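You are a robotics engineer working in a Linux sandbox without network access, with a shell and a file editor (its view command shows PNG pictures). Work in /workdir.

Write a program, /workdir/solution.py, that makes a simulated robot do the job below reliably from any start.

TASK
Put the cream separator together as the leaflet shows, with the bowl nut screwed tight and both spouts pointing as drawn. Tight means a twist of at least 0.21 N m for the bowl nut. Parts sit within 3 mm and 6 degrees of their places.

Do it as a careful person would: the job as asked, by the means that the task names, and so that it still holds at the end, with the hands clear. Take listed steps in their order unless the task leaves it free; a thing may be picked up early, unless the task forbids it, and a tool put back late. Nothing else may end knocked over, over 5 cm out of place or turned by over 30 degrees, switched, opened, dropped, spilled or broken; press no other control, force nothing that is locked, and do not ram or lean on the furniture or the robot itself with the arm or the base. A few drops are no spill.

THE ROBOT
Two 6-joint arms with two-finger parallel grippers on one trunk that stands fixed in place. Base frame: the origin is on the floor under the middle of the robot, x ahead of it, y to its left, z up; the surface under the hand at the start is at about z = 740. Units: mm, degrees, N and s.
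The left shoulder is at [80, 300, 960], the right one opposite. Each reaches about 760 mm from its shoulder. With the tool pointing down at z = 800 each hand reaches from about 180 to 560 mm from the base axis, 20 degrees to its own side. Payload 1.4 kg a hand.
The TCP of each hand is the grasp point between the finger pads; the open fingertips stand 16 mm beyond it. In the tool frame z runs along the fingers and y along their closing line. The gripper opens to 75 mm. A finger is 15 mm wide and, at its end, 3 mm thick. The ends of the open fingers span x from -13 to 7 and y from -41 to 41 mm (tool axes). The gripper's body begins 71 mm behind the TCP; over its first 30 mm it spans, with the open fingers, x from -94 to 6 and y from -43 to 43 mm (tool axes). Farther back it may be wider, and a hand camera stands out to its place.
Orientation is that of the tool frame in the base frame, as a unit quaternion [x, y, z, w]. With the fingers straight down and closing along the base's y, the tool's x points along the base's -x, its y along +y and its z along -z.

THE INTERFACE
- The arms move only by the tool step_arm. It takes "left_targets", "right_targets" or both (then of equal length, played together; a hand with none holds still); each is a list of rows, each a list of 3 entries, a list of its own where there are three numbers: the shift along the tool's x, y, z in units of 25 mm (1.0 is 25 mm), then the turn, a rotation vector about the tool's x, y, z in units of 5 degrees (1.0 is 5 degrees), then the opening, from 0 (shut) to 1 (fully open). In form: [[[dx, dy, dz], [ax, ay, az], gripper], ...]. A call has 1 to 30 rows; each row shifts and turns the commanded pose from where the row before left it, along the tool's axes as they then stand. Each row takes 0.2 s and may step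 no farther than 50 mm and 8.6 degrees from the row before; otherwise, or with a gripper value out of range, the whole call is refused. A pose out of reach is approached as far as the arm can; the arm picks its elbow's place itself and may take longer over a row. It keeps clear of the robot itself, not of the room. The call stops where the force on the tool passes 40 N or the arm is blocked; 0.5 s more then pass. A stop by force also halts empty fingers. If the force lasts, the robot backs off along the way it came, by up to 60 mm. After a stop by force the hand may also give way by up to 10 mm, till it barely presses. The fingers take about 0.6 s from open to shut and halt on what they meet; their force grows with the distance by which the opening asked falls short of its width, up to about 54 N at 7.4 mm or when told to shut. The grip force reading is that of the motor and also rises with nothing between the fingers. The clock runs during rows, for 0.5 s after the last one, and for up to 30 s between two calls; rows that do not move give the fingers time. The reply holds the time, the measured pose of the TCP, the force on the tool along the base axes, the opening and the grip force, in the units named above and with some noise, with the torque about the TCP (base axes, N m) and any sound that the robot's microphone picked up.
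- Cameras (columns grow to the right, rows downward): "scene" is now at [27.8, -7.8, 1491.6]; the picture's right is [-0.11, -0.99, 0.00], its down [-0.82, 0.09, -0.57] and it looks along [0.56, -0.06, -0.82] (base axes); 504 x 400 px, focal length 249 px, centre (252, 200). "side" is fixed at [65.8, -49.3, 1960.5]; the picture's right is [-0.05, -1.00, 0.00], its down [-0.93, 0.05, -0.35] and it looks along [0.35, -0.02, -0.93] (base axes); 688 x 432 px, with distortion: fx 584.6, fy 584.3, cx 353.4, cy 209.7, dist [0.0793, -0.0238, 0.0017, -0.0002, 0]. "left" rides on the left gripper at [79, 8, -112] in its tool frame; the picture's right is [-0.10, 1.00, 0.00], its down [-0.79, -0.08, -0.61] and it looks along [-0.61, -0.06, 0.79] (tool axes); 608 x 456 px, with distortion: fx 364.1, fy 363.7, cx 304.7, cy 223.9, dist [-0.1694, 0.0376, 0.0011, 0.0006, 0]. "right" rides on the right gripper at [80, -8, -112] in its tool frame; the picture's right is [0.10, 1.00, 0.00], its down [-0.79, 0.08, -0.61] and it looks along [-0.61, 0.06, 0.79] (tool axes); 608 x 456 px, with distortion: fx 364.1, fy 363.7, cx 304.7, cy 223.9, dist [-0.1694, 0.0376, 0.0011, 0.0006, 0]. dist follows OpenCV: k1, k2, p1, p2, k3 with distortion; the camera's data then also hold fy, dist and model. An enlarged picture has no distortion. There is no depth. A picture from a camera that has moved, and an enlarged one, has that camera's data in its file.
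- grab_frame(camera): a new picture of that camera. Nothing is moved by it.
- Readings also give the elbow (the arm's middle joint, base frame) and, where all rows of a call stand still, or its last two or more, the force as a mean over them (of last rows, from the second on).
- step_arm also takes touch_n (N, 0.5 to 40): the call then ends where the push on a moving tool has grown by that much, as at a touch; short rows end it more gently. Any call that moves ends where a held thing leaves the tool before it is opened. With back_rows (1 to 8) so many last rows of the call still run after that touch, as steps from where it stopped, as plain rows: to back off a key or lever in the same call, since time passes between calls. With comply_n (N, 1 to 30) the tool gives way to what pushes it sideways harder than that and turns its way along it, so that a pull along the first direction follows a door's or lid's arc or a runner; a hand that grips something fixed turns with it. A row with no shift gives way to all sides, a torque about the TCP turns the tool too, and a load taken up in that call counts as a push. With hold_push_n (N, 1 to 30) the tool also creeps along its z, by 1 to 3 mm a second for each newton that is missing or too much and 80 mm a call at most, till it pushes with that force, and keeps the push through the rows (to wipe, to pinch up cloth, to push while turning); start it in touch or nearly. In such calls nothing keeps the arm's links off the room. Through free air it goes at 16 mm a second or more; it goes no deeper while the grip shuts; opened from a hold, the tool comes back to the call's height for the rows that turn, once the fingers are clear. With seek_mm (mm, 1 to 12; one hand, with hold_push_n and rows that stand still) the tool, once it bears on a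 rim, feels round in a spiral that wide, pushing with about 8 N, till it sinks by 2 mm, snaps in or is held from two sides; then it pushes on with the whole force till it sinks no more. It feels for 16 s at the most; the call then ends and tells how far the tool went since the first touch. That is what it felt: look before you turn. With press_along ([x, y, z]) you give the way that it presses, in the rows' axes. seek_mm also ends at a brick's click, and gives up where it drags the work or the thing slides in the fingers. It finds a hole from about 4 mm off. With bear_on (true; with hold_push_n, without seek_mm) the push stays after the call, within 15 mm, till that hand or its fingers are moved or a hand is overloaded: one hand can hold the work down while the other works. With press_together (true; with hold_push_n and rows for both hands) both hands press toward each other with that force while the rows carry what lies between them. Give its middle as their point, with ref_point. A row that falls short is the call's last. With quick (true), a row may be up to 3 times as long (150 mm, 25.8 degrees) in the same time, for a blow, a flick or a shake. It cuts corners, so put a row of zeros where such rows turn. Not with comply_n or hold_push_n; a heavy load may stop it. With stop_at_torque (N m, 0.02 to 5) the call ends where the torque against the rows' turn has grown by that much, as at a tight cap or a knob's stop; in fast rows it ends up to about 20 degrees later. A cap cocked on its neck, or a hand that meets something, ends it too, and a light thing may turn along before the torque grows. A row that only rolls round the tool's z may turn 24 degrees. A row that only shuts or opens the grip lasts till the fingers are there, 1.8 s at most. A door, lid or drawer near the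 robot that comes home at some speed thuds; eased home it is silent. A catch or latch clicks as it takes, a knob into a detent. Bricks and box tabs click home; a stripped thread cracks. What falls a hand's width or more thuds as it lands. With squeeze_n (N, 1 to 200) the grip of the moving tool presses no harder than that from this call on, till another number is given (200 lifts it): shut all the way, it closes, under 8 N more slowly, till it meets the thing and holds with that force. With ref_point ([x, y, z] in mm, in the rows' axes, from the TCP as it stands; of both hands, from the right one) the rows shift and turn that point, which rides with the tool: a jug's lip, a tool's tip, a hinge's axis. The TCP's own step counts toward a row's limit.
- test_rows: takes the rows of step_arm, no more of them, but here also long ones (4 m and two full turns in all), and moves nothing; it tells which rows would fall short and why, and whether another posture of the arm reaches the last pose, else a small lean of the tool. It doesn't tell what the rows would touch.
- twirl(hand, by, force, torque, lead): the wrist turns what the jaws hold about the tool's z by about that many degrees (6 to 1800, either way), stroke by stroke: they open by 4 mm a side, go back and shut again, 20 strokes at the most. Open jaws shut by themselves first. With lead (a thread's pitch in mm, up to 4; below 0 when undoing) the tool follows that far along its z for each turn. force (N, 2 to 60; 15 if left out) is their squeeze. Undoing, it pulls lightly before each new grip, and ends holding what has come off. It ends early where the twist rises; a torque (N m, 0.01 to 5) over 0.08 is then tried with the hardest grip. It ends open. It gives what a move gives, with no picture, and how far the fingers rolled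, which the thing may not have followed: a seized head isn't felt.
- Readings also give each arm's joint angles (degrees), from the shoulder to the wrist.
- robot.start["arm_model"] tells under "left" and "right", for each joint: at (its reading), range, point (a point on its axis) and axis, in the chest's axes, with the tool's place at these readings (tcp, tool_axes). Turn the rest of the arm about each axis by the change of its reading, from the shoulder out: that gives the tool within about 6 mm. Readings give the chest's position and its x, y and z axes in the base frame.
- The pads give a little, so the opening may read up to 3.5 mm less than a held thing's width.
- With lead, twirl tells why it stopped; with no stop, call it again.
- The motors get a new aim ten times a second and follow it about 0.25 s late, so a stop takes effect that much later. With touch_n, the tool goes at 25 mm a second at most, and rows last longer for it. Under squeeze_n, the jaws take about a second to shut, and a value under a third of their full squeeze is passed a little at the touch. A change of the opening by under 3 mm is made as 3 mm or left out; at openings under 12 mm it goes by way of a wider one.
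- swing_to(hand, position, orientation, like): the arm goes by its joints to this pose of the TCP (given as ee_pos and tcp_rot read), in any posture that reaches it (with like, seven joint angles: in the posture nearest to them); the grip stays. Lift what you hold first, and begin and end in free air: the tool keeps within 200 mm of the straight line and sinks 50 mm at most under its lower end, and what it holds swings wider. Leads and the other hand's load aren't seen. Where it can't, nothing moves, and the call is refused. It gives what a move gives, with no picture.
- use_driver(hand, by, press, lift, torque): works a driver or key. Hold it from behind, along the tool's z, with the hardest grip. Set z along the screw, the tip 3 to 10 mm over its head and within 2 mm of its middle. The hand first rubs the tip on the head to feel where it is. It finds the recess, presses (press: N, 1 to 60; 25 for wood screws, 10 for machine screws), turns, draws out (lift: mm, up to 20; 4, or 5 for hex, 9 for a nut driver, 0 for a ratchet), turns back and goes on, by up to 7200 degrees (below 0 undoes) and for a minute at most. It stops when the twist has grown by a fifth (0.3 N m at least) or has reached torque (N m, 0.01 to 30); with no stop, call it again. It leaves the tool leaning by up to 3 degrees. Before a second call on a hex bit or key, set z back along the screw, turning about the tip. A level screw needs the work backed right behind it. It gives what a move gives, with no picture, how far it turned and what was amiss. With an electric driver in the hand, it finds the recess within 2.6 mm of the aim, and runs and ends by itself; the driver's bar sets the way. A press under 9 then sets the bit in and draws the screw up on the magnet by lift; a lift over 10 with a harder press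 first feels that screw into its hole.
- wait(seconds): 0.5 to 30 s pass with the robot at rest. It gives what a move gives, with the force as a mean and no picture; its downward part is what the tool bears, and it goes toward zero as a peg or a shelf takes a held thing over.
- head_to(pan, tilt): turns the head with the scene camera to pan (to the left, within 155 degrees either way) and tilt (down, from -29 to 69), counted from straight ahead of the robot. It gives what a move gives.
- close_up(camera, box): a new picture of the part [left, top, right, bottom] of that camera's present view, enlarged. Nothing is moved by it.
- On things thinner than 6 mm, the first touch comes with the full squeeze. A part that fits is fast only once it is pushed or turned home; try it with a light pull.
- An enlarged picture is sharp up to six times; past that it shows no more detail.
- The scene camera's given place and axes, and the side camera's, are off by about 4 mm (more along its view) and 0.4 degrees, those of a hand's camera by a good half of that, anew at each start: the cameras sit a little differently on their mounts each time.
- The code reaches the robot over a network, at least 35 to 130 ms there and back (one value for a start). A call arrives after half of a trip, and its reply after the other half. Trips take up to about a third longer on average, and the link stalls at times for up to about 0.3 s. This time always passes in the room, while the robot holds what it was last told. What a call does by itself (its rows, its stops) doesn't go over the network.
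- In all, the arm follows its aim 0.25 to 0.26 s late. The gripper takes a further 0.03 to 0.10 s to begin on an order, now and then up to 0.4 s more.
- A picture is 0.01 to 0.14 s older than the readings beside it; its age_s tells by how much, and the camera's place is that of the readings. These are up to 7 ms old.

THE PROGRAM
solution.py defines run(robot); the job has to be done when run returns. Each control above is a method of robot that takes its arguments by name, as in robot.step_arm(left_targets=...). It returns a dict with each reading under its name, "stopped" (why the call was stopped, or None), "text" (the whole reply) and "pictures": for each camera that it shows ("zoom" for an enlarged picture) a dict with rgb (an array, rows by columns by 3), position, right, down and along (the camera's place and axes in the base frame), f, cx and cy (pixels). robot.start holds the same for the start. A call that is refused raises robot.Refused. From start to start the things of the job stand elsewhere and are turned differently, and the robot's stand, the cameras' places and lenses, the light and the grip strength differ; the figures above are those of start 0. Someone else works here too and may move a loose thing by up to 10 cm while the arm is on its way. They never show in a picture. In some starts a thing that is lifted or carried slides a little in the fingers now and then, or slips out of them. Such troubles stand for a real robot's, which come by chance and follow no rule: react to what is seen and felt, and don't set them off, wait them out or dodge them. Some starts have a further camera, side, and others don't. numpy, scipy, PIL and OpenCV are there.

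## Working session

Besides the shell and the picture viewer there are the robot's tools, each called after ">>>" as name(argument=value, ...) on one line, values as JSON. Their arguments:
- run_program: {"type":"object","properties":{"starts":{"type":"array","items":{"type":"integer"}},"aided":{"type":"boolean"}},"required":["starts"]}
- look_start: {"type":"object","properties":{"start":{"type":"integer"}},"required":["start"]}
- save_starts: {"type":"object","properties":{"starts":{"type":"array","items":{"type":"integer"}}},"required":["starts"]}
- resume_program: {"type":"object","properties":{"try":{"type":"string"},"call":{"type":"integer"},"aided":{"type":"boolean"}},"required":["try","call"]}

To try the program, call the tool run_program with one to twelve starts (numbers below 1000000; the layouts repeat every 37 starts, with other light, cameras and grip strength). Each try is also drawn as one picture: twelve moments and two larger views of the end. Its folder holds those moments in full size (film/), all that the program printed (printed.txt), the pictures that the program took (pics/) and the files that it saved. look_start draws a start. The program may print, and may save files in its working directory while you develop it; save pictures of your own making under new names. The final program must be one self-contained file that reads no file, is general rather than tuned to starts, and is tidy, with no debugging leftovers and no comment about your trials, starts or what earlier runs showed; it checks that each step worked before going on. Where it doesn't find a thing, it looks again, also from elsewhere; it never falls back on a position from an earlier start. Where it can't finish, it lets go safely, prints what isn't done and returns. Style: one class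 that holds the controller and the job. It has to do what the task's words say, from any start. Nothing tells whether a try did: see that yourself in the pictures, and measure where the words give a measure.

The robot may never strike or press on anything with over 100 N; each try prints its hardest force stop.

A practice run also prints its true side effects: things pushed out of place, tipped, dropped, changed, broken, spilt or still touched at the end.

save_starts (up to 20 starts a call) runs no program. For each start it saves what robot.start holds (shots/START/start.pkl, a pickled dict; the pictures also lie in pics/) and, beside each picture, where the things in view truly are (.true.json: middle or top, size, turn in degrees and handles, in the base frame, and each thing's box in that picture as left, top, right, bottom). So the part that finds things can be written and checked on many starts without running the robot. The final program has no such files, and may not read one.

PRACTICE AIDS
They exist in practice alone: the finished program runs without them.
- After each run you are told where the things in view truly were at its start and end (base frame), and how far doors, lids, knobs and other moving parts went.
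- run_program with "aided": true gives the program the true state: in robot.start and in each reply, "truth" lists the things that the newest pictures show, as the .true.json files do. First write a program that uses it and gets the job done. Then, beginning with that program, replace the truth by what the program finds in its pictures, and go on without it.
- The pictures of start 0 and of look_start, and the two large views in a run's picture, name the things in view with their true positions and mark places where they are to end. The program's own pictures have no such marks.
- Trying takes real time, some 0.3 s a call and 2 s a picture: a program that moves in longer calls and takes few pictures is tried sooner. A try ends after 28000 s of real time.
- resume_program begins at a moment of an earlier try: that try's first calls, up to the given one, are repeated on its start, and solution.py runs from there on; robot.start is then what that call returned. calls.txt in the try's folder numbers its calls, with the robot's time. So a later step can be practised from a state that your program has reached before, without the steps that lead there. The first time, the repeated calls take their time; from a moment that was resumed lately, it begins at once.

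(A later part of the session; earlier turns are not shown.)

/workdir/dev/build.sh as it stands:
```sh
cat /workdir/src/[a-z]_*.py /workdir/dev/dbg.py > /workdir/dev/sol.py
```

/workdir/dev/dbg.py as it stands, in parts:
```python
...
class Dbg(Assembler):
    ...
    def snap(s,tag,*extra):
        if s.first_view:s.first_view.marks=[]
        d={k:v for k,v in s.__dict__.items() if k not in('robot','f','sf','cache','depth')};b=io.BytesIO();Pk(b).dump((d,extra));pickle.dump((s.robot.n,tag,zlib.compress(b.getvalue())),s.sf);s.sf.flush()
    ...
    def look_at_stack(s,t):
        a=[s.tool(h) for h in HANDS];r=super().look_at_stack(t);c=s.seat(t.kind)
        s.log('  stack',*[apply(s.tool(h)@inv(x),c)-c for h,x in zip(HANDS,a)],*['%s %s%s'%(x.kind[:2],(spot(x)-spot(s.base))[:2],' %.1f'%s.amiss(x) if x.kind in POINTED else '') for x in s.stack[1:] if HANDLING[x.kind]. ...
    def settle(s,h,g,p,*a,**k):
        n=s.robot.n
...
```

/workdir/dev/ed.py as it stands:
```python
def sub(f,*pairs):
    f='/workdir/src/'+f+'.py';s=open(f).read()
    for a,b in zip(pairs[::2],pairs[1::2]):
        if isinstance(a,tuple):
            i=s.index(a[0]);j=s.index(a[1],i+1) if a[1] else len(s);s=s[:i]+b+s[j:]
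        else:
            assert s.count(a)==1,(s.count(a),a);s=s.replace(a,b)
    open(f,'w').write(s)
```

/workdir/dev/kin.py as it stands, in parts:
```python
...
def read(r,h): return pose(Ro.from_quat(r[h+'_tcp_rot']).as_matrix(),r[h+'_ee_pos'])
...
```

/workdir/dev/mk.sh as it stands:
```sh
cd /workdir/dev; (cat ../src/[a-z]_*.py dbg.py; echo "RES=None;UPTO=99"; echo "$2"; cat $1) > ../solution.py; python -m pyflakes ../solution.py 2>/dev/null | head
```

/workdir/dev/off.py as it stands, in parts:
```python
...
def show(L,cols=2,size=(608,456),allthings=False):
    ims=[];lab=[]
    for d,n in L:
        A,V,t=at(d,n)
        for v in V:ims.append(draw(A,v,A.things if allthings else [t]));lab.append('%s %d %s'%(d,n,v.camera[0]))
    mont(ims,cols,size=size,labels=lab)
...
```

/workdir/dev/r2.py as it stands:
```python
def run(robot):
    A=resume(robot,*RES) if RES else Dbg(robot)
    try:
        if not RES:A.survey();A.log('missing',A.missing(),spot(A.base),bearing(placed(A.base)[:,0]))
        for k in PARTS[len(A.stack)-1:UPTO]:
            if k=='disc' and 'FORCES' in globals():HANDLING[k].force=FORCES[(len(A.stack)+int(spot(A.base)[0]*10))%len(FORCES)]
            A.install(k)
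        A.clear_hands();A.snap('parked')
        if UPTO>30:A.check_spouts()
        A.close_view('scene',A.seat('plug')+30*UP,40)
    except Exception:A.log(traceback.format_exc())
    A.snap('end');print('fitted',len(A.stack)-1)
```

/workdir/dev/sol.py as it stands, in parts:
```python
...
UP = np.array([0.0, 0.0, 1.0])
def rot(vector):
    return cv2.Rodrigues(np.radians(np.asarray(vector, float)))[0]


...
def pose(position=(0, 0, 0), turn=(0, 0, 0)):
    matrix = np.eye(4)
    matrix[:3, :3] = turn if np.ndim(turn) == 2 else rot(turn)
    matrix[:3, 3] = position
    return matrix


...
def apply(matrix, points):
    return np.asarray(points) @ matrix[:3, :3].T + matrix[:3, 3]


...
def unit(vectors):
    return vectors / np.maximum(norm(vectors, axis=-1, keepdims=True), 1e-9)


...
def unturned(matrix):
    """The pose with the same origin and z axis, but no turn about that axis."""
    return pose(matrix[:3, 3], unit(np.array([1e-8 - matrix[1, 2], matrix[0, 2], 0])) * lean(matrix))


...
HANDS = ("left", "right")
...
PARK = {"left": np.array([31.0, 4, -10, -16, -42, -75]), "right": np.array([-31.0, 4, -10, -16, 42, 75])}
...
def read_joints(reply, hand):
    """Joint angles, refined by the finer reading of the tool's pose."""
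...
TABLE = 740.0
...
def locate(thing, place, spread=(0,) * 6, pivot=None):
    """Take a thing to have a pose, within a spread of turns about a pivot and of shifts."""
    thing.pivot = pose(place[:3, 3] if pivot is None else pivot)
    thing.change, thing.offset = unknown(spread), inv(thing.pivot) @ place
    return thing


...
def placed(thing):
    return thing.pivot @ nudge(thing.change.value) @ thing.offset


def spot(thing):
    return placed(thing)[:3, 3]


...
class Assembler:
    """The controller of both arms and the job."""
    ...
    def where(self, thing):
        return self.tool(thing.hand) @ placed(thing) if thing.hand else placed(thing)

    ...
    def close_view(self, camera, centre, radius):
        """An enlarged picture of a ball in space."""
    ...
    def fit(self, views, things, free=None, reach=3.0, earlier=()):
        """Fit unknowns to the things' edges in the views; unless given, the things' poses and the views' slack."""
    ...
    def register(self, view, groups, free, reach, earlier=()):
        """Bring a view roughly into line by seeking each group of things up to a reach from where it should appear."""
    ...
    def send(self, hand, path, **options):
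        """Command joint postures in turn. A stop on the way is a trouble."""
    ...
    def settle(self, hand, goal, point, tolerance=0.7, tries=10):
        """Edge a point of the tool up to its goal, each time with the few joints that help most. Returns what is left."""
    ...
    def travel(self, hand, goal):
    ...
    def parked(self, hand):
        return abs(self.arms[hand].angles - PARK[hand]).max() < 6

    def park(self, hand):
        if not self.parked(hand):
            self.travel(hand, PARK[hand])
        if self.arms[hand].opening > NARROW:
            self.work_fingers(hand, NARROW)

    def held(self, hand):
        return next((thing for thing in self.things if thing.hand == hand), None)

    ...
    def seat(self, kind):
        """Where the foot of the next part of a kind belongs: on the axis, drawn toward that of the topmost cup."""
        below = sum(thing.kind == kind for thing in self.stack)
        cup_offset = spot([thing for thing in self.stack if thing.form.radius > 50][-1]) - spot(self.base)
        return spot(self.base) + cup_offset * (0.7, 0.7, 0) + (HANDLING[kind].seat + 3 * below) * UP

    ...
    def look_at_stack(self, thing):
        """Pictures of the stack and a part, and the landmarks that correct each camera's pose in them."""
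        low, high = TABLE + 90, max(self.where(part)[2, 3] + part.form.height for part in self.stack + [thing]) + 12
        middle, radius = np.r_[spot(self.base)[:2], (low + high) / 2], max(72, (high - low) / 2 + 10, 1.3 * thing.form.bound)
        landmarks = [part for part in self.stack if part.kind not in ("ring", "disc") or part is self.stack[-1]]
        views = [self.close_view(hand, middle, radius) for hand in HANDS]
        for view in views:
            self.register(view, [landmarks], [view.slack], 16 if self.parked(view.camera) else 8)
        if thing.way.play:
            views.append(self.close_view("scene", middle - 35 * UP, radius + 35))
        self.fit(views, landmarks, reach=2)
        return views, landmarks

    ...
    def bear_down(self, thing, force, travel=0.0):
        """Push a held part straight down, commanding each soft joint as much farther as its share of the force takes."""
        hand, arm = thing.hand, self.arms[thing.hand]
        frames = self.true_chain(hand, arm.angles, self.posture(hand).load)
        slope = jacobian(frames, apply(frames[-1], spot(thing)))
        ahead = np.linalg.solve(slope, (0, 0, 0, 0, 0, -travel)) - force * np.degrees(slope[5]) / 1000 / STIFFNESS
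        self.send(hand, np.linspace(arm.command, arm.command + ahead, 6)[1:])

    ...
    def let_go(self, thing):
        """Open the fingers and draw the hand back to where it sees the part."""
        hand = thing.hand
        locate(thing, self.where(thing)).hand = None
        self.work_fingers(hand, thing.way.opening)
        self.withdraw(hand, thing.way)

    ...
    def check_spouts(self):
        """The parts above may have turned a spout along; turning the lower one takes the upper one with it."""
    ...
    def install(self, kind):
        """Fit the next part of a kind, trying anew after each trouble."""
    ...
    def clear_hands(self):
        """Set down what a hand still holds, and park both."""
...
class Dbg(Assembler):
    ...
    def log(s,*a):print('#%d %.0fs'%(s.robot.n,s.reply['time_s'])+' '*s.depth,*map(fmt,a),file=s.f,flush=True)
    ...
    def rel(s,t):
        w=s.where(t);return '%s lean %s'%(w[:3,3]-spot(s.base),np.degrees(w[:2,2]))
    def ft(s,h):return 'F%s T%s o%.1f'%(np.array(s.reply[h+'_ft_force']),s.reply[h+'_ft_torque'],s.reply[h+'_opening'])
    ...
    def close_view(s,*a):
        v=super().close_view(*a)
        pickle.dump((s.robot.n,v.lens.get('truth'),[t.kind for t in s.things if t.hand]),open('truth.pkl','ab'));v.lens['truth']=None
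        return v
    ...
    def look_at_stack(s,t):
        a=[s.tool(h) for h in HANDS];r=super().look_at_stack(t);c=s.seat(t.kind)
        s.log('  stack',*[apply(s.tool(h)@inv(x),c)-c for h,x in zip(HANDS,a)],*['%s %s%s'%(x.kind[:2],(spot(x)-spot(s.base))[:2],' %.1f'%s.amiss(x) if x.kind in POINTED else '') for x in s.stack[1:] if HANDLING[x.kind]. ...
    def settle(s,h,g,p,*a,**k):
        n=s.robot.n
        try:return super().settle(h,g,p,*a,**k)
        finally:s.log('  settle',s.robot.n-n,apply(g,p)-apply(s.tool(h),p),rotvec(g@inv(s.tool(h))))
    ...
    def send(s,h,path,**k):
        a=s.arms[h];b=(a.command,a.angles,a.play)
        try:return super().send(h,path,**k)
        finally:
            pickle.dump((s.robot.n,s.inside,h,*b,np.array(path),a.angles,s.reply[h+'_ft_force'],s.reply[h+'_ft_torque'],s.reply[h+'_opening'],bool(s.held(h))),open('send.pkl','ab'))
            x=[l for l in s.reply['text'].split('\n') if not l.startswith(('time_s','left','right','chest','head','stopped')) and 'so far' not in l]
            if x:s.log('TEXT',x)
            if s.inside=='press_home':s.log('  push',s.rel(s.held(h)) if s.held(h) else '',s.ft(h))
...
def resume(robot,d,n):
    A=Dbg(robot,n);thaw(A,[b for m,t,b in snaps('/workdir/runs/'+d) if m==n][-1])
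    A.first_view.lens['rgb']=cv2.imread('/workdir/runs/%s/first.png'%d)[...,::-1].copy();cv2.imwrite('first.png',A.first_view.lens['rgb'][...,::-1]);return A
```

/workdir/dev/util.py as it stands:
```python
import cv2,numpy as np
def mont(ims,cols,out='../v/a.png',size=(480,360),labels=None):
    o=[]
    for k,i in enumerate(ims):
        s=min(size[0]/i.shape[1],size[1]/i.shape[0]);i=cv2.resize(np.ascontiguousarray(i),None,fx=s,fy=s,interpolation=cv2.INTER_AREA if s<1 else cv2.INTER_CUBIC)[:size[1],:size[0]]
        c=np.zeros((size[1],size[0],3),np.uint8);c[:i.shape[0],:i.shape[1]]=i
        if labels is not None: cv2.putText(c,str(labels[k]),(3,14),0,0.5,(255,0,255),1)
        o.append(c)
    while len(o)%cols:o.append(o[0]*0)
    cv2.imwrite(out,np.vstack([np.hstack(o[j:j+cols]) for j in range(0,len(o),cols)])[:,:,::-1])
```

```bash
cd /workdir/dev; python - <<'E'
from ed import sub
sub('j_job',('    def centre(self, plug):','    def tuck_in'),'''    def centre(self, plug):
        """The cups' plays add up, so lift the tank a little by the plug and nudge the chamber onto the base's axis with it."""
        chamber, floater, tank = self.stack[-3:]
        middle = spot(self.base) + floater.sway * (-0.4, -0.4, 0) + (tank.way.seat + 1) * UP
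        self.bear_down(plug, -tank.way.weight)
        for count in range(8):
            locate(tank, placed(tank), (2, 2, 0, 3, 3, 3))
            self.look_at_stack(plug)
            lag = (middle - spot(chamber)) * (1, 1, 0)
            goal = pose(middle + 1.5 * unit(lag) * (count < 6 and norm(lag) > 1 + 0.1 * count))
            if norm((goal[:3, 3] - middle)) == 0 and norm((goal - placed(tank))[:2, 3]) < 1:
                break
            tool = self.tool(plug.hand)
            self.settle(plug.hand, goal @ inv(unturned(placed(tank))) @ tool, apply(inv(tool), spot(tank)), 0.5, 6)
        self.bear_down(plug, tank.way.weight, max(0, spot(tank)[2] - middle[2] + 1))

''')
E
cat > r6.py <<'E'
def truth(A,tag):
    T={}
    for c,r in((A.seat('plug')-80*UP,60),(spot(A.base)+(85,0,305),5)):
        for t in Assembler.close_view(A,'scene',c,r).lens['truth']:T[t['name']]=t
    ax=np.array([round(spot(A.base)[0]/50)*50,round((spot(A.base)[1]-30)/50)*50+30]);o=[]
    for k in('milk spout','cream spout','float chamber','float','milk tank'):
        if k in T:
            t=T[k];c=np.array(t['centre'])-33*rot(t['yaw']*UP)[:,0]*('spout' in k);o.append('%s %.0f,%.0f'%(k[-7:][:2],*(c[:2]-ax))+(' z%.0f t%.0f'%(t['foot_top_z'][0]-740,t['tilt']) if 'tank' in k else ' %.0f'%t['yaw'] if 'spout' in k else ''))
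    A.log('TRUE',tag,' | '.join(o))
def run(robot):
    A=resume(robot,'029_start37',931)
    A.reply=robot.start;o={x[0]:x for x in loads('/workdir/runs/029_start37/send.pkl')}
    arm=A.arms['left'];arm.angles=read_joints(A.reply,'left');arm.command=o[941][3]
    def centre(plug):
        for a in (None,0,90,180,270,45,225)[:N]:
            if a is not None:
                for d in (6,-2):A.settle(plug.hand,pose(d*rot(a*UP)[:,0])@A.tool(plug.hand),plug.way.point,.8,5)
            truth(A,'before');Dbg.centre(A,plug);truth(A,'after')
    def look(t):
        r=Dbg.look_at_stack(A,t)
        if A.inside=='centre':A.log('   tank',A.rel(A.stack[-1]),A.ft(t.hand));truth(A,'')
        return r
    A.centre=centre;A.look_at_stack=look
    try:
        A.travel('right',PARK['right']);A.park('right')
        t=A.held('left');A.bear_down(t,2);A.let_go(t);A.install('tank');truth(A,'tank');A.install('plug');A.clear_hands();A.check_spouts();truth(A,'end')
    except Exception:A.log(traceback.format_exc())
def loads(f):
    f=open(f,'rb');o=[]
    while True:
        try:o.append(pickle.load(f))
        except Exception:return o
E
sh mk.sh r6.py N=5
```

```text
(no output)
```

>>> resume_program(try="029_start37", call=940, aided=true)

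```text
start 37: the program ran to its end; ended at 1347 s after 6 calls; force stops 0; side effects: none; picture: runs/032_start37/film.png
truly, at the start (base frame, mm): bowl bottom middle [608.0, -280.0, 780.0], turned 97.0 degrees; rubber ring middle [480.0, -379.0, 751.0], turned -68.0 degrees; distributor cone middle [558.0, -528.0, 759.0], turned 40.0 degrees; cone disc middle [301.0, -315.0, 768.0], turned -92.0 degrees; cone disc middle [298.0, -397.0, 768.0], turned -92.0 degrees; cone disc middle [295.0, -479.0, 768.0], turned -92.0 degrees; cone disc middle [292.0, -561.0, 768.0], turned -92.0 degrees; cone disc middle [383.0, -318.0, 768.0], turned -92.0 degrees; cone disc middle [380.0, -400.0, 768.0], turned -92.0 degrees; cone disc middle [374.0, -564.0, 768.0], turned -92.0 degrees; necked disc middle [377.0, -482.0, 773.0], turned -92.0 degrees; bowl hood middle [604.0, -399.0, 769.0], turned -117.0 degrees; milk spout middle [571.0, 56.0, 769.0], turned -14.0 degrees; cream spout middle [348.0, 353.0, 757.0], turned -100.0 degrees; float chamber middle [393.0, 67.0, 761.0], turned -179.0 degrees; float middle [293.0, -104.0, 753.0], turned -144.0 degrees
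truly, at the end (base frame, mm): milk spout middle [450.0, -88.0, 874.0], turned 90.0 degrees; cream spout middle [450.0, -155.0, 914.0], turned -90.0 degrees; float chamber middle [450.0, -123.0, 945.0], turned 162.0 degrees; milk tank middle [450.0, -122.0, 1002.0], turned 127.0 degrees; tank stopper middle [337.0, -439.0, 801.0], turned -92.0 degrees; drying board middle [337.0, -439.0, 759.0], turned -92.0 degrees; ring rest middle [480.0, -380.0, 744.0], turned -68.0 degrees
```

```bash
cd /workdir/runs; cat 032_start37/log.txt | cut -c1-190 | tail -20
```

```text
#933 1341s work_fingers right 14.00 -> 13.80
#934 1343s let_go tank
#935 1344s  work_fingers left 22 -> 21.60
#937 1347s Traceback (most recent call last):
  File "solution.py", line 2008, in run
    t=A.held('left');A.bear_down(t,2);A.let_go(t);A.install('tank');truth(A,'tank');A.install('plug');A.clear_hands();A.check_spouts();truth(A,'end')
                                                  ~~~~~~~~~^^^^^^^^
  File "solution.py", line 1963, in f
    if name=='install':s.snap('install',*a)
                       ~~~~~~^^^^^^^^^^^^^^
  File "solution.py", line 1912, in snap
    d={k:v for k,v in s.__dict__.items() if k not in('robot','f','sf','cache','depth')};b=io.BytesIO();Pk(b).dump((d,extra));pickle.dump((s.robot.n,tag,zlib.compress(b.getvalue())),s.sf);s.s
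                                                                                                       ~~~~~~~~~~^^^^^^^^^^^
AttributeError: Can't get local object 'run.<locals>.centre'
```

```bash
cd /workdir/dev; sed -i "s/'robot','f','sf','cache','depth')/'robot','f','sf','cache','depth') and not callable(v)/" dbg.py; sh mk.sh r6.py N=5
```

```text
(no output)
```

>>> resume_program(try="029_start37", call=940, aided=true)

```text
start 37: the program ran to its end; ended at 1558 s after 309 calls; force stops 0; side effects: none; picture: runs/033_start37/film.png
truly, at the start (base frame, mm): bowl bottom middle [608.0, -280.0, 780.0], turned 97.0 degrees; rubber ring middle [480.0, -379.0, 751.0], turned -68.0 degrees; distributor cone middle [558.0, -528.0, 759.0], turned 40.0 degrees; cone disc middle [301.0, -315.0, 768.0], turned -92.0 degrees; cone disc middle [298.0, -397.0, 768.0], turned -92.0 degrees; cone disc middle [295.0, -479.0, 768.0], turned -92.0 degrees; cone disc middle [292.0, -561.0, 768.0], turned -92.0 degrees; cone disc middle [383.0, -318.0, 768.0], turned -92.0 degrees; cone disc middle [380.0, -400.0, 768.0], turned -92.0 degrees; cone disc middle [374.0, -564.0, 768.0], turned -92.0 degrees; necked disc middle [377.0, -482.0, 773.0], turned -92.0 degrees; bowl hood middle [604.0, -399.0, 769.0], turned -117.0 degrees; milk spout middle [571.0, 56.0, 769.0], turned -14.0 degrees; cream spout middle [348.0, 353.0, 757.0], turned -100.0 degrees; float chamber middle [393.0, 67.0, 761.0], turned -179.0 degrees; float middle [293.0, -104.0, 753.0], turned -144.0 degrees
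truly, at the end (base frame, mm): milk spout middle [452.0, -87.0, 874.0], turned 88.0 degrees; cream spout middle [450.0, -154.0, 914.0], turned -91.0 degrees; float chamber middle [451.0, -121.0, 945.0], turned 162.0 degrees; milk tank middle [451.0, -120.0, 1002.0], turned 126.0 degrees; tank stopper middle [450.0, -121.0, 1016.0], turned -34.0 degrees; drying board middle [337.0, -439.0, 759.0], turned -92.0 degrees; ring rest middle [480.0, -380.0, 744.0], turned -68.0 degrees
```

```bash
cd /workdir/runs; cat 033_start37/log.txt | grep -E 'TRUE|tank \[|stack|!!|settle|Error' | sed 's/stack.* mi/mi/; s/  */ /g; s/ [0-9]*s / /; s/ fl .*//' | cut -c1-150 | tail -90
```

```text
#1005 TRUE k 0,-1 90 | m -1,-1 -89 | ch 1,-1 | lk 2,-1 z219 t1
#1009 settle 4 [-0.2 -0.1 -0.6] [-0. -0.3 -0.1]
#1012 mi [-0.2 -0.5] -1.4 cr [0.6 0.2] -0.6 ch [1.6 0.9]
#1012 tank [ 0.7 -1. 221.6] lean [ 0.8 -0. ] F[ 1. 0.6 -1.3] T[-0.05, 0.1, -0.01] o16.6
#1014 TRUE k 0,-1 90 | m 1,-1 -89 | ch 2,0 | lk 4,-1 z219 t1
#1018 settle 4 [0.2 0.3 0. ] [ 0.1 0.1 -0.2]
#1021 mi [-0.1 -0.3] -1.4 cr [0.6 0.4] -0.6 ch [1.3 1.3]
#1021 tank [ -0.2 -0.2 221.8] lean [ 0.3 -0. ] F[-2.3 -1.2 -4.4] T[0.03, 0.0, 0.06] o16.9
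#1023 TRUE k 0,-1 90 | m 1,-1 -89 | ch 2,0 | lk 1,0 z219 t1
#1029 settle 6 [-0.1 -0.2 -0.1] [-0. 0.2 -0.1]
#1032 mi [-0.2 -0.4] -1.4 cr [0.2 0.1] -1.0 ch [-0.1 1. ]
#1032 tank [ -1.5 -0.2 221.6] lean [ 0.2 -0.1] F[ 1.4 -0.2 -0.5] T[-0.01, 0.01, 0.0] o16.6
#1034 TRUE k 0,-1 90 | m 1,-1 -89 | ch 1,0 | lk -1,-1 z219 t1
#1040 settle 6 [ 0.5 -0.4 -0.6] [0.1 0. 0.1]
#1043 mi [-0.2 -0.3] -1.4 cr [0.2 0.1] -1.0 ch [-0.3 1.1]
#1043 tank [ -1.4 0.5 220.9] lean [-0.2 -0.2] F[ 0.8 0.6 -0.3] T[-0.04, 0.03, 0.02] o16.6
#1045 TRUE k 0,-1 90 | m 1,-1 -89 | ch 1,0 | lk 0,0 z220 t1
#1048 TRUE after k 0,-1 90 | m 1,-1 -89 | ch 1,1 | lk 0,1 z220 t0
#1053 settle 5 [ 0.2 -1. -0.2] [-0.2 -0.4 -0. ]
#1058 settle 5 [-1. 0.2 0.5] [ 0. 0.2 -0.1]
#1060 TRUE before k 1,0 90 | m 1,1 -89 | ch 3,1 | lk 4,1 z220 t0
#1064 mi [-0.6 -0.4] -1.1 cr [-0.1 0.1] -1.0 ch [0.5 1. ]
#1064 tank [ -1.3 -0.1 221.1] lean [0.5 0.4] F[-1.3 -0.1 -2.2] T[0.01, 0.01, 0.02] o16.9
#1066 TRUE k 0,-1 90 | m 0,-1 -89 | ch 2,-1 | lk 2,0 z220 t1
#1072 settle 6 [0.5 0.6 0.9] [ 0.2 -0.2 0. ]
#1075 mi [-0.4 -0.5] -1.0 cr [-0. 0.1] -0.7 ch [0.6 1.1]
#1075 tank [ -0.6 0.8 220.5] lean [0.4 0.2] F[ 0.7 1.4 -2.1] T[-0.04, 0.02, 0.04] o16.4
#1077 TRUE k 0,-1 90 | m 0,-1 -89 | ch 2,-1 | lk 1,-1 z220 t0
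#1082 settle 5 [0.4 0.2 0.1] [-0. -0.2 0.1]
#1085 mi [-0.4 -0.5] -1.1 cr [-0.1 -0. ] -1.1 ch [-0.4 0. ]
#1085 tank [ -0.8 1. 220.8] lean [0.1 0. ] F[ 0.1 0.4 -1.3] T[-0.03, 0.04, 0.03] o16.4
#1087 TRUE k 0,-1 90 | m 0,-1 -89 | ch 0,-2 | lk -1,-3 z220 t0
#1090 TRUE after k 0,-1 90 | m 0,-1 -89 | ch 0,-2 | lk -1,-3 z220 t0
#1093 settle 3 [-0.5 0.1 -0.2] [ 0.3 -0.1 0.3]
#1098 settle 5 [-0.4 -1.2 -0.1] [0. 0. 0.1]
#1100 TRUE before k 0,-1 90 | m 0,-1 -89 | ch 0,0 | lk 0,2 z220 t0
#1104 mi [-0.1 -0.4] -1.3 cr [-0.1 -0.5] -1.1 ch [-0.4 0.8]
#1104 tank [ -0.9 1.9 220.1] lean [-0. -0.1] F[ 0.4 -0.2 -2.3] T[0.01, 0.02, 0.01] o16.4
#1106 TRUE k 0,-1 90 | m 0,-1 -89 | ch 0,0 | lk 0,2 z220 t0
#1112 settle 6 [ 0.8 0.6 -1.3] [ 0. -0.1 -0.3]
#1115 mi [ 0. -0.6] -1.1 cr [ 0.1 -0.6] -1.1 ch [-0.6 0.4]
#1115 tank [ -1.7 1.1 222. ] lean [-0.1 0.5] F[-0.3 -0.6 -1.6] T[-0.02, 0.09, 0.0] o16.4
#1117 TRUE k 0,-1 90 | m 0,-1 -89 | ch 0,0 | lk -1,0 z222 t0
#1119 settle 2 [-0.2 0.3 -0.7] [0.3 0.2 0.2]
#1122 mi [-0. -0.6] -1.2 cr [-0. -0.6] -1.1 ch [-0.5 -0.1]
#1122 tank [ -0.8 0.1 221.8] lean [-0.1 0.4] F[ 0.2 0.8 -0.6] T[0.0, 0.03, -0.01] o16.4
#1124 TRUE k 0,-1 90 | m 0,-1 -89 | ch 0,0 | lk 0,-2 z222 t0
#1127 TRUE after k 0,-1 90 | m 0,-1 -89 | ch 0,-1 | lk 0,-2 z220 t0
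#1132 settle 5 [-1. 1.3 0.1] [-0.2 0.4 0.1]
#1137 settle 5 [ 0.7 -0.8 -0.2] [ 0.1 -0.3 0. ]
#1139 TRUE before k -1,-1 90 | m -2,-1 -89 | ch -3,-2 | lk -4,-2 z220 t0
#1143 mi [-0.8 -0.6] -1.1 cr [-1.7 -0.7] -1.4 ch [-3. -0.6]
#1143 tank [ -3.3 1.3 220.7] lean [0.2 0.1] F[-0.7 0.5 -2.6] T[-0.03, 0.03, -0.02] o16.4
#1145 TRUE k -1,-1 90 | m -2,-1 -89 | ch -3,-2 | lk -4,-1 z220 t0
#1151 settle 6 [-0.9 -0.4 0.3] [-0.3 -0.1 -0.3]
#1154 mi [-0.6 -0.7] -1.4 cr [-1.5 -0.2] -1.4 ch [-0.5 0.3]
#1154 tank [ -1.8 -0. 220.4] lean [0.2 0.2] F[-2.4 0. -2.1] T[0.0, 0.05, 0.03] o16.4
#1156 TRUE k -1,-1 90 | m -1,-1 -88 | ch 0,-1 | lk 1,-1 z220 t0
#1158 settle 2 [0.2 0.2 0.5] [ 0.2 -0.1 0. ]
#1161 mi [-0.4 -0.7] -1.7 cr [-0.9 -0.5] -1.8 ch [0.1 0.3]
#1161 tank [ -0.8 -0.1 220.4] lean [0.1 0.2] F[-2.1 0.6 -3. ] T[0.03, 0.05, 0.0] o16.4
#1163 TRUE k -1,-1 90 | m -0,-1 -88 | ch 1,-1 | lk 2,-1 z220 t0
#1166 TRUE after k -1,-1 90 | m -0,-1 -88 | ch 1,-1 | lk 2,-1 z220 t0
#1171 settle 5 [ 0.5 -1.1 0.3] [-0.5 -0. -0.1]
#1176 settle 5 [ 0.1 1. -0.3] [0.4 0.1 0.1]
#1178 TRUE before k 0,-1 90 | m 0,-2 -89 | ch 1,-3 | lk 1,-4 z220 t0
#1182 mi [-0.3 -0.4] -1.7 cr [ 0. -1.6] -1.1 ch [ 0.1 -0.5]
#1182 tank [ 0.7 -2.4 219.9] lean [0.5 0.3] F[ 0.1 0.6 -1.4] T[0.06, 0.09, 0.02] o16.4
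#1184 TRUE k 0,-1 90 | m 0,-2 -89 | ch 1,-3 | lk 2,-4 z220 t0
#1190 settle 6 [-0.2 -0.2 -0.3] [0.1 0.3 0.2]
#1193 mi [ 0.2 -0.1] -2.4 cr [ 0.5 -0.8] 0.6 ch [ 0.7 -0.4]
#1193 tank [ -0.3 -1.3 220.8] lean [0.4 0.1] F[ 0.2 0.3 -2.7] T[0.01, 0.01, -0.01] o16.4
#1195 TRUE k 1,0 88 | m 1,-1 -91 | ch 2,-2 | lk 1,-3 z221 t0
#1199 settle 4 [ 0.4 0.3 -0.1] [ 0.1 -0.2 -0.1]
#1202 mi [0.3 0. ] -2.7 cr [-0. -0.3] 1.3 ch [-0. -0.1]
#1202 tank [ -1. -1.2 221.6] lean [-0.1 0.1] F[ 1.7 -0.1 -0.7] T[0.01, 0.0, 0.04] o16.4
#1204 TRUE k 1,0 88 | m 1,-1 -91 | ch 1,-2 | lk -1,-1 z221 t1
#1208 settle 4 [0.4 0.2 0.7] [0. 0. 0.2]
#1211 mi [ 0.2 -0.1] -2.9 cr [ 0.1 -0.2] 1.4 ch [-0.4 -0.1]
#1211 tank [ -1.6 -0.2 220.9] lean [0. 0.] F[-0.5 -0.8 -1.4] T[-0.03, -0.01, 0.05] o16.4
#1213 TRUE k 1,0 88 | m 1,-1 -91 | ch 1,-1 | lk -1,0 z220 t1
#1216 settle 3 [-0.3 -0.3 -0.5] [-0.1 0.1 0.1]
#1219 mi [ 0.2 -0.2] -3.1 cr [ 0.2 -0.3] 1.5 ch [-0.2 0.1]
#1219 tank [ -1.3 0.5 221.3] lean [0.1 0.3] F[ 0.5 -0.6 -0.7] T[-0.03, 0.04, 0.01] o16.4
#1221 TRUE k 1,0 88 | m 1,-1 -91 | ch 1,-1 | lk 1,0 z220 t1
#1224 TRUE after k 1,0 88 | m 1,-1 -91 | ch 1,-1 | lk 1,0 z220 t0
#1230 mi [ 0.1 -0.4] -3.0 cr [ 0.1 -0.4] 1.4 ch [-0.2 0.5]
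#1235 mi [ 0.9 -0.1] -2.8 cr [ 0.8 -0.1] 1.3 ch [ 0.6 -0.1]
#1238 mi [ 0.9 -0.1] 1.6 cr [ 0.8 -0. ] 1.2 ch [ 0.6 -0. ]
#1240 TRUE end k 1,0 88 | m 1,-1 -91 | ch 1,-1 | lk 1,0 z220 t0
```

```bash
cd /workdir/dev; grep 'see ' ../runs/033_start37/log.txt | cut -c1-120; python - <<E
from off import *
show([((33,37),1231)],cols=3,size=(608,456),allthings=True)
E
```

```text
#940 1347s     see tank pic941 0.52 0.53 0.49 [ -1.   -2.9 219.3] lean [0.2 0.1]
#946 1360s     see plug pic947 0.66 [-113.1 -318.3   16. ] lean [ 0. -0.] d [-0.7  0.3 -0. ] 0
#955 1371s     see plug pic956 0.62 [-114.6 -317.    43.5] lean [ 1.8 -1.4] d [-1.5  1.5 -0.4] 2
#959 1378s      see plug pic960 0.57 0.54 0.50 [ -2.   -3.8 269.4] lean [-1.2 -0.1] d [-0.1  0.1  0.6] 2
#963 1382s      see plug pic964 0.50 0.55 0.53 [ -0.   -1.5 259.6] lean [-0.3 -0. ] d [ 0.3  0.3 -0.2] 0
#1230 1541s     see plug pic1231 0.48 0.59 0.54 [  0.3   0.3 229.9] lean [-1.6 -1.3]
```

View /workdir/v/a.png

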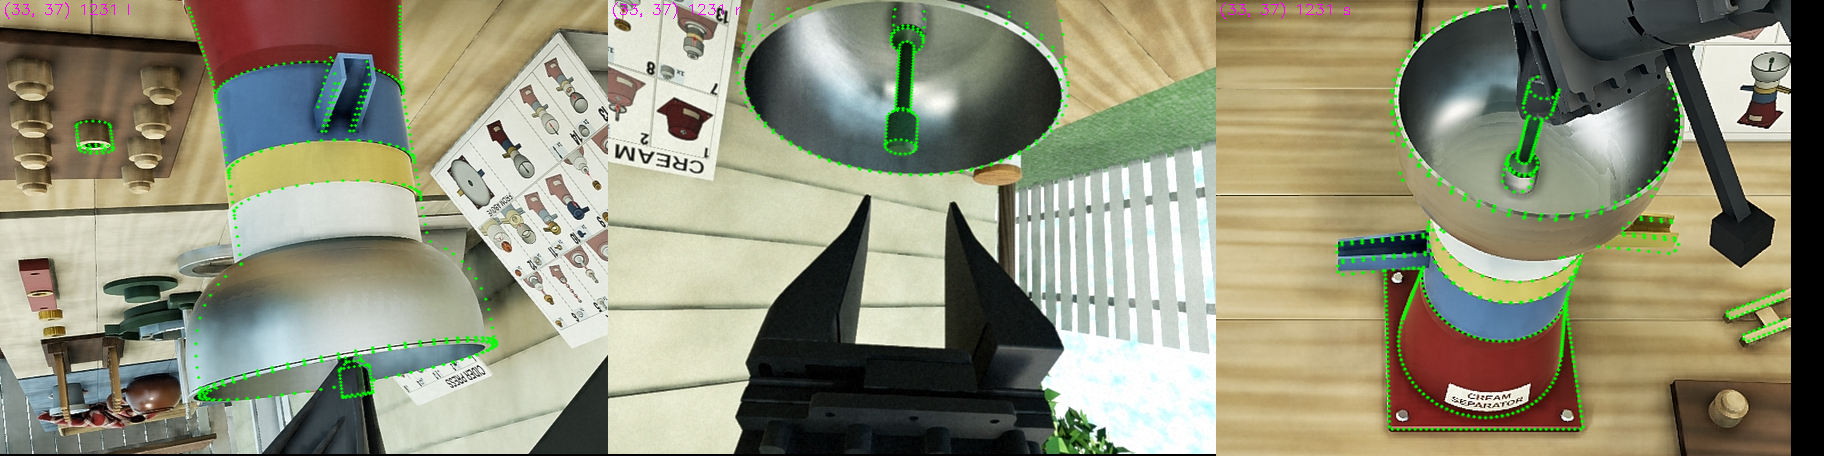

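```bash
cd /workdir/dev; python - <<'E'
from ed import sub
sub('j_job','''            goal = pose(middle + 1.5 * unit(lag) * (count < 6 and norm(lag) > 1 + 0.1 * count))
            if norm((goal[:3, 3] - middle)) == 0 and norm((goal - placed(tank))[:2, 3]) < 1:
                break
            tool = self.tool(plug.hand)
            self.settle(plug.hand, goal @ inv(unturned(placed(tank))) @ tool, apply(inv(tool), spot(tank)), 0.5, 6)
''','''            lead, tool = 1.5 * unit(lag) * (count < 6 and norm(lag) > 1 + 0.1 * count), self.tool(plug.hand)
            if not lead.any() and norm((middle - spot(tank))[:2]) < 1:
                break
            self.settle(plug.hand, pose(middle + lead) @ inv(unturned(placed(tank))) @ tool, apply(inv(tool), spot(tank)), 0.5, 6)
''',
('        low, high = TABLE + 90,','        self.fit(views, landmarks, reach=2)'),
'''        low, high = TABLE + (0 if thing.way.play else 90), max(self.where(part)[2, 3] + part.form.height for part in self.stack + [thing]) + 12
        middle, radius = np.r_[spot(self.base)[:2], (low + high) / 2], max(72, (high - low) / 2 + 10, 1.3 * thing.form.bound)
        landmarks = [part for part in self.stack if part.kind not in ("ring", "disc") or part is self.stack[-1]]
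        views = [self.close_view(hand, middle, radius) for hand in HANDS]
        for view in views:
            self.register(view, [landmarks], [view.slack], 16 if self.parked(view.camera) else 8)
        if thing.way.play:
            views.append(self.close_view("scene", middle, radius))
''')
s=open('dbg.py').read()
s=s.replace("r=super().look_at_stack(t);c=s.seat(t.kind)\n","r=super().look_at_stack(t);c=s.seat(t.kind)\n        if s.inside in('centre',None):s.snap('fit',[Record(**dict(v.__dict__,marks=[])) for v in r[0]],t);s.log('   tank',s.rel(s.stack[min(18,len(s.stack)-1)]))\n")
open('dbg.py','w').write(s)
E
sh mk.sh r2.py; cd ..; python -c "import solution"; rm -rf src_021 src_024 src_026; cp -r src src_034; df -h /workdir | tail -1; du -sh runs
```

```text
/dev/vda        252G  3.9G   78G   5% /
2.0G	runs
```

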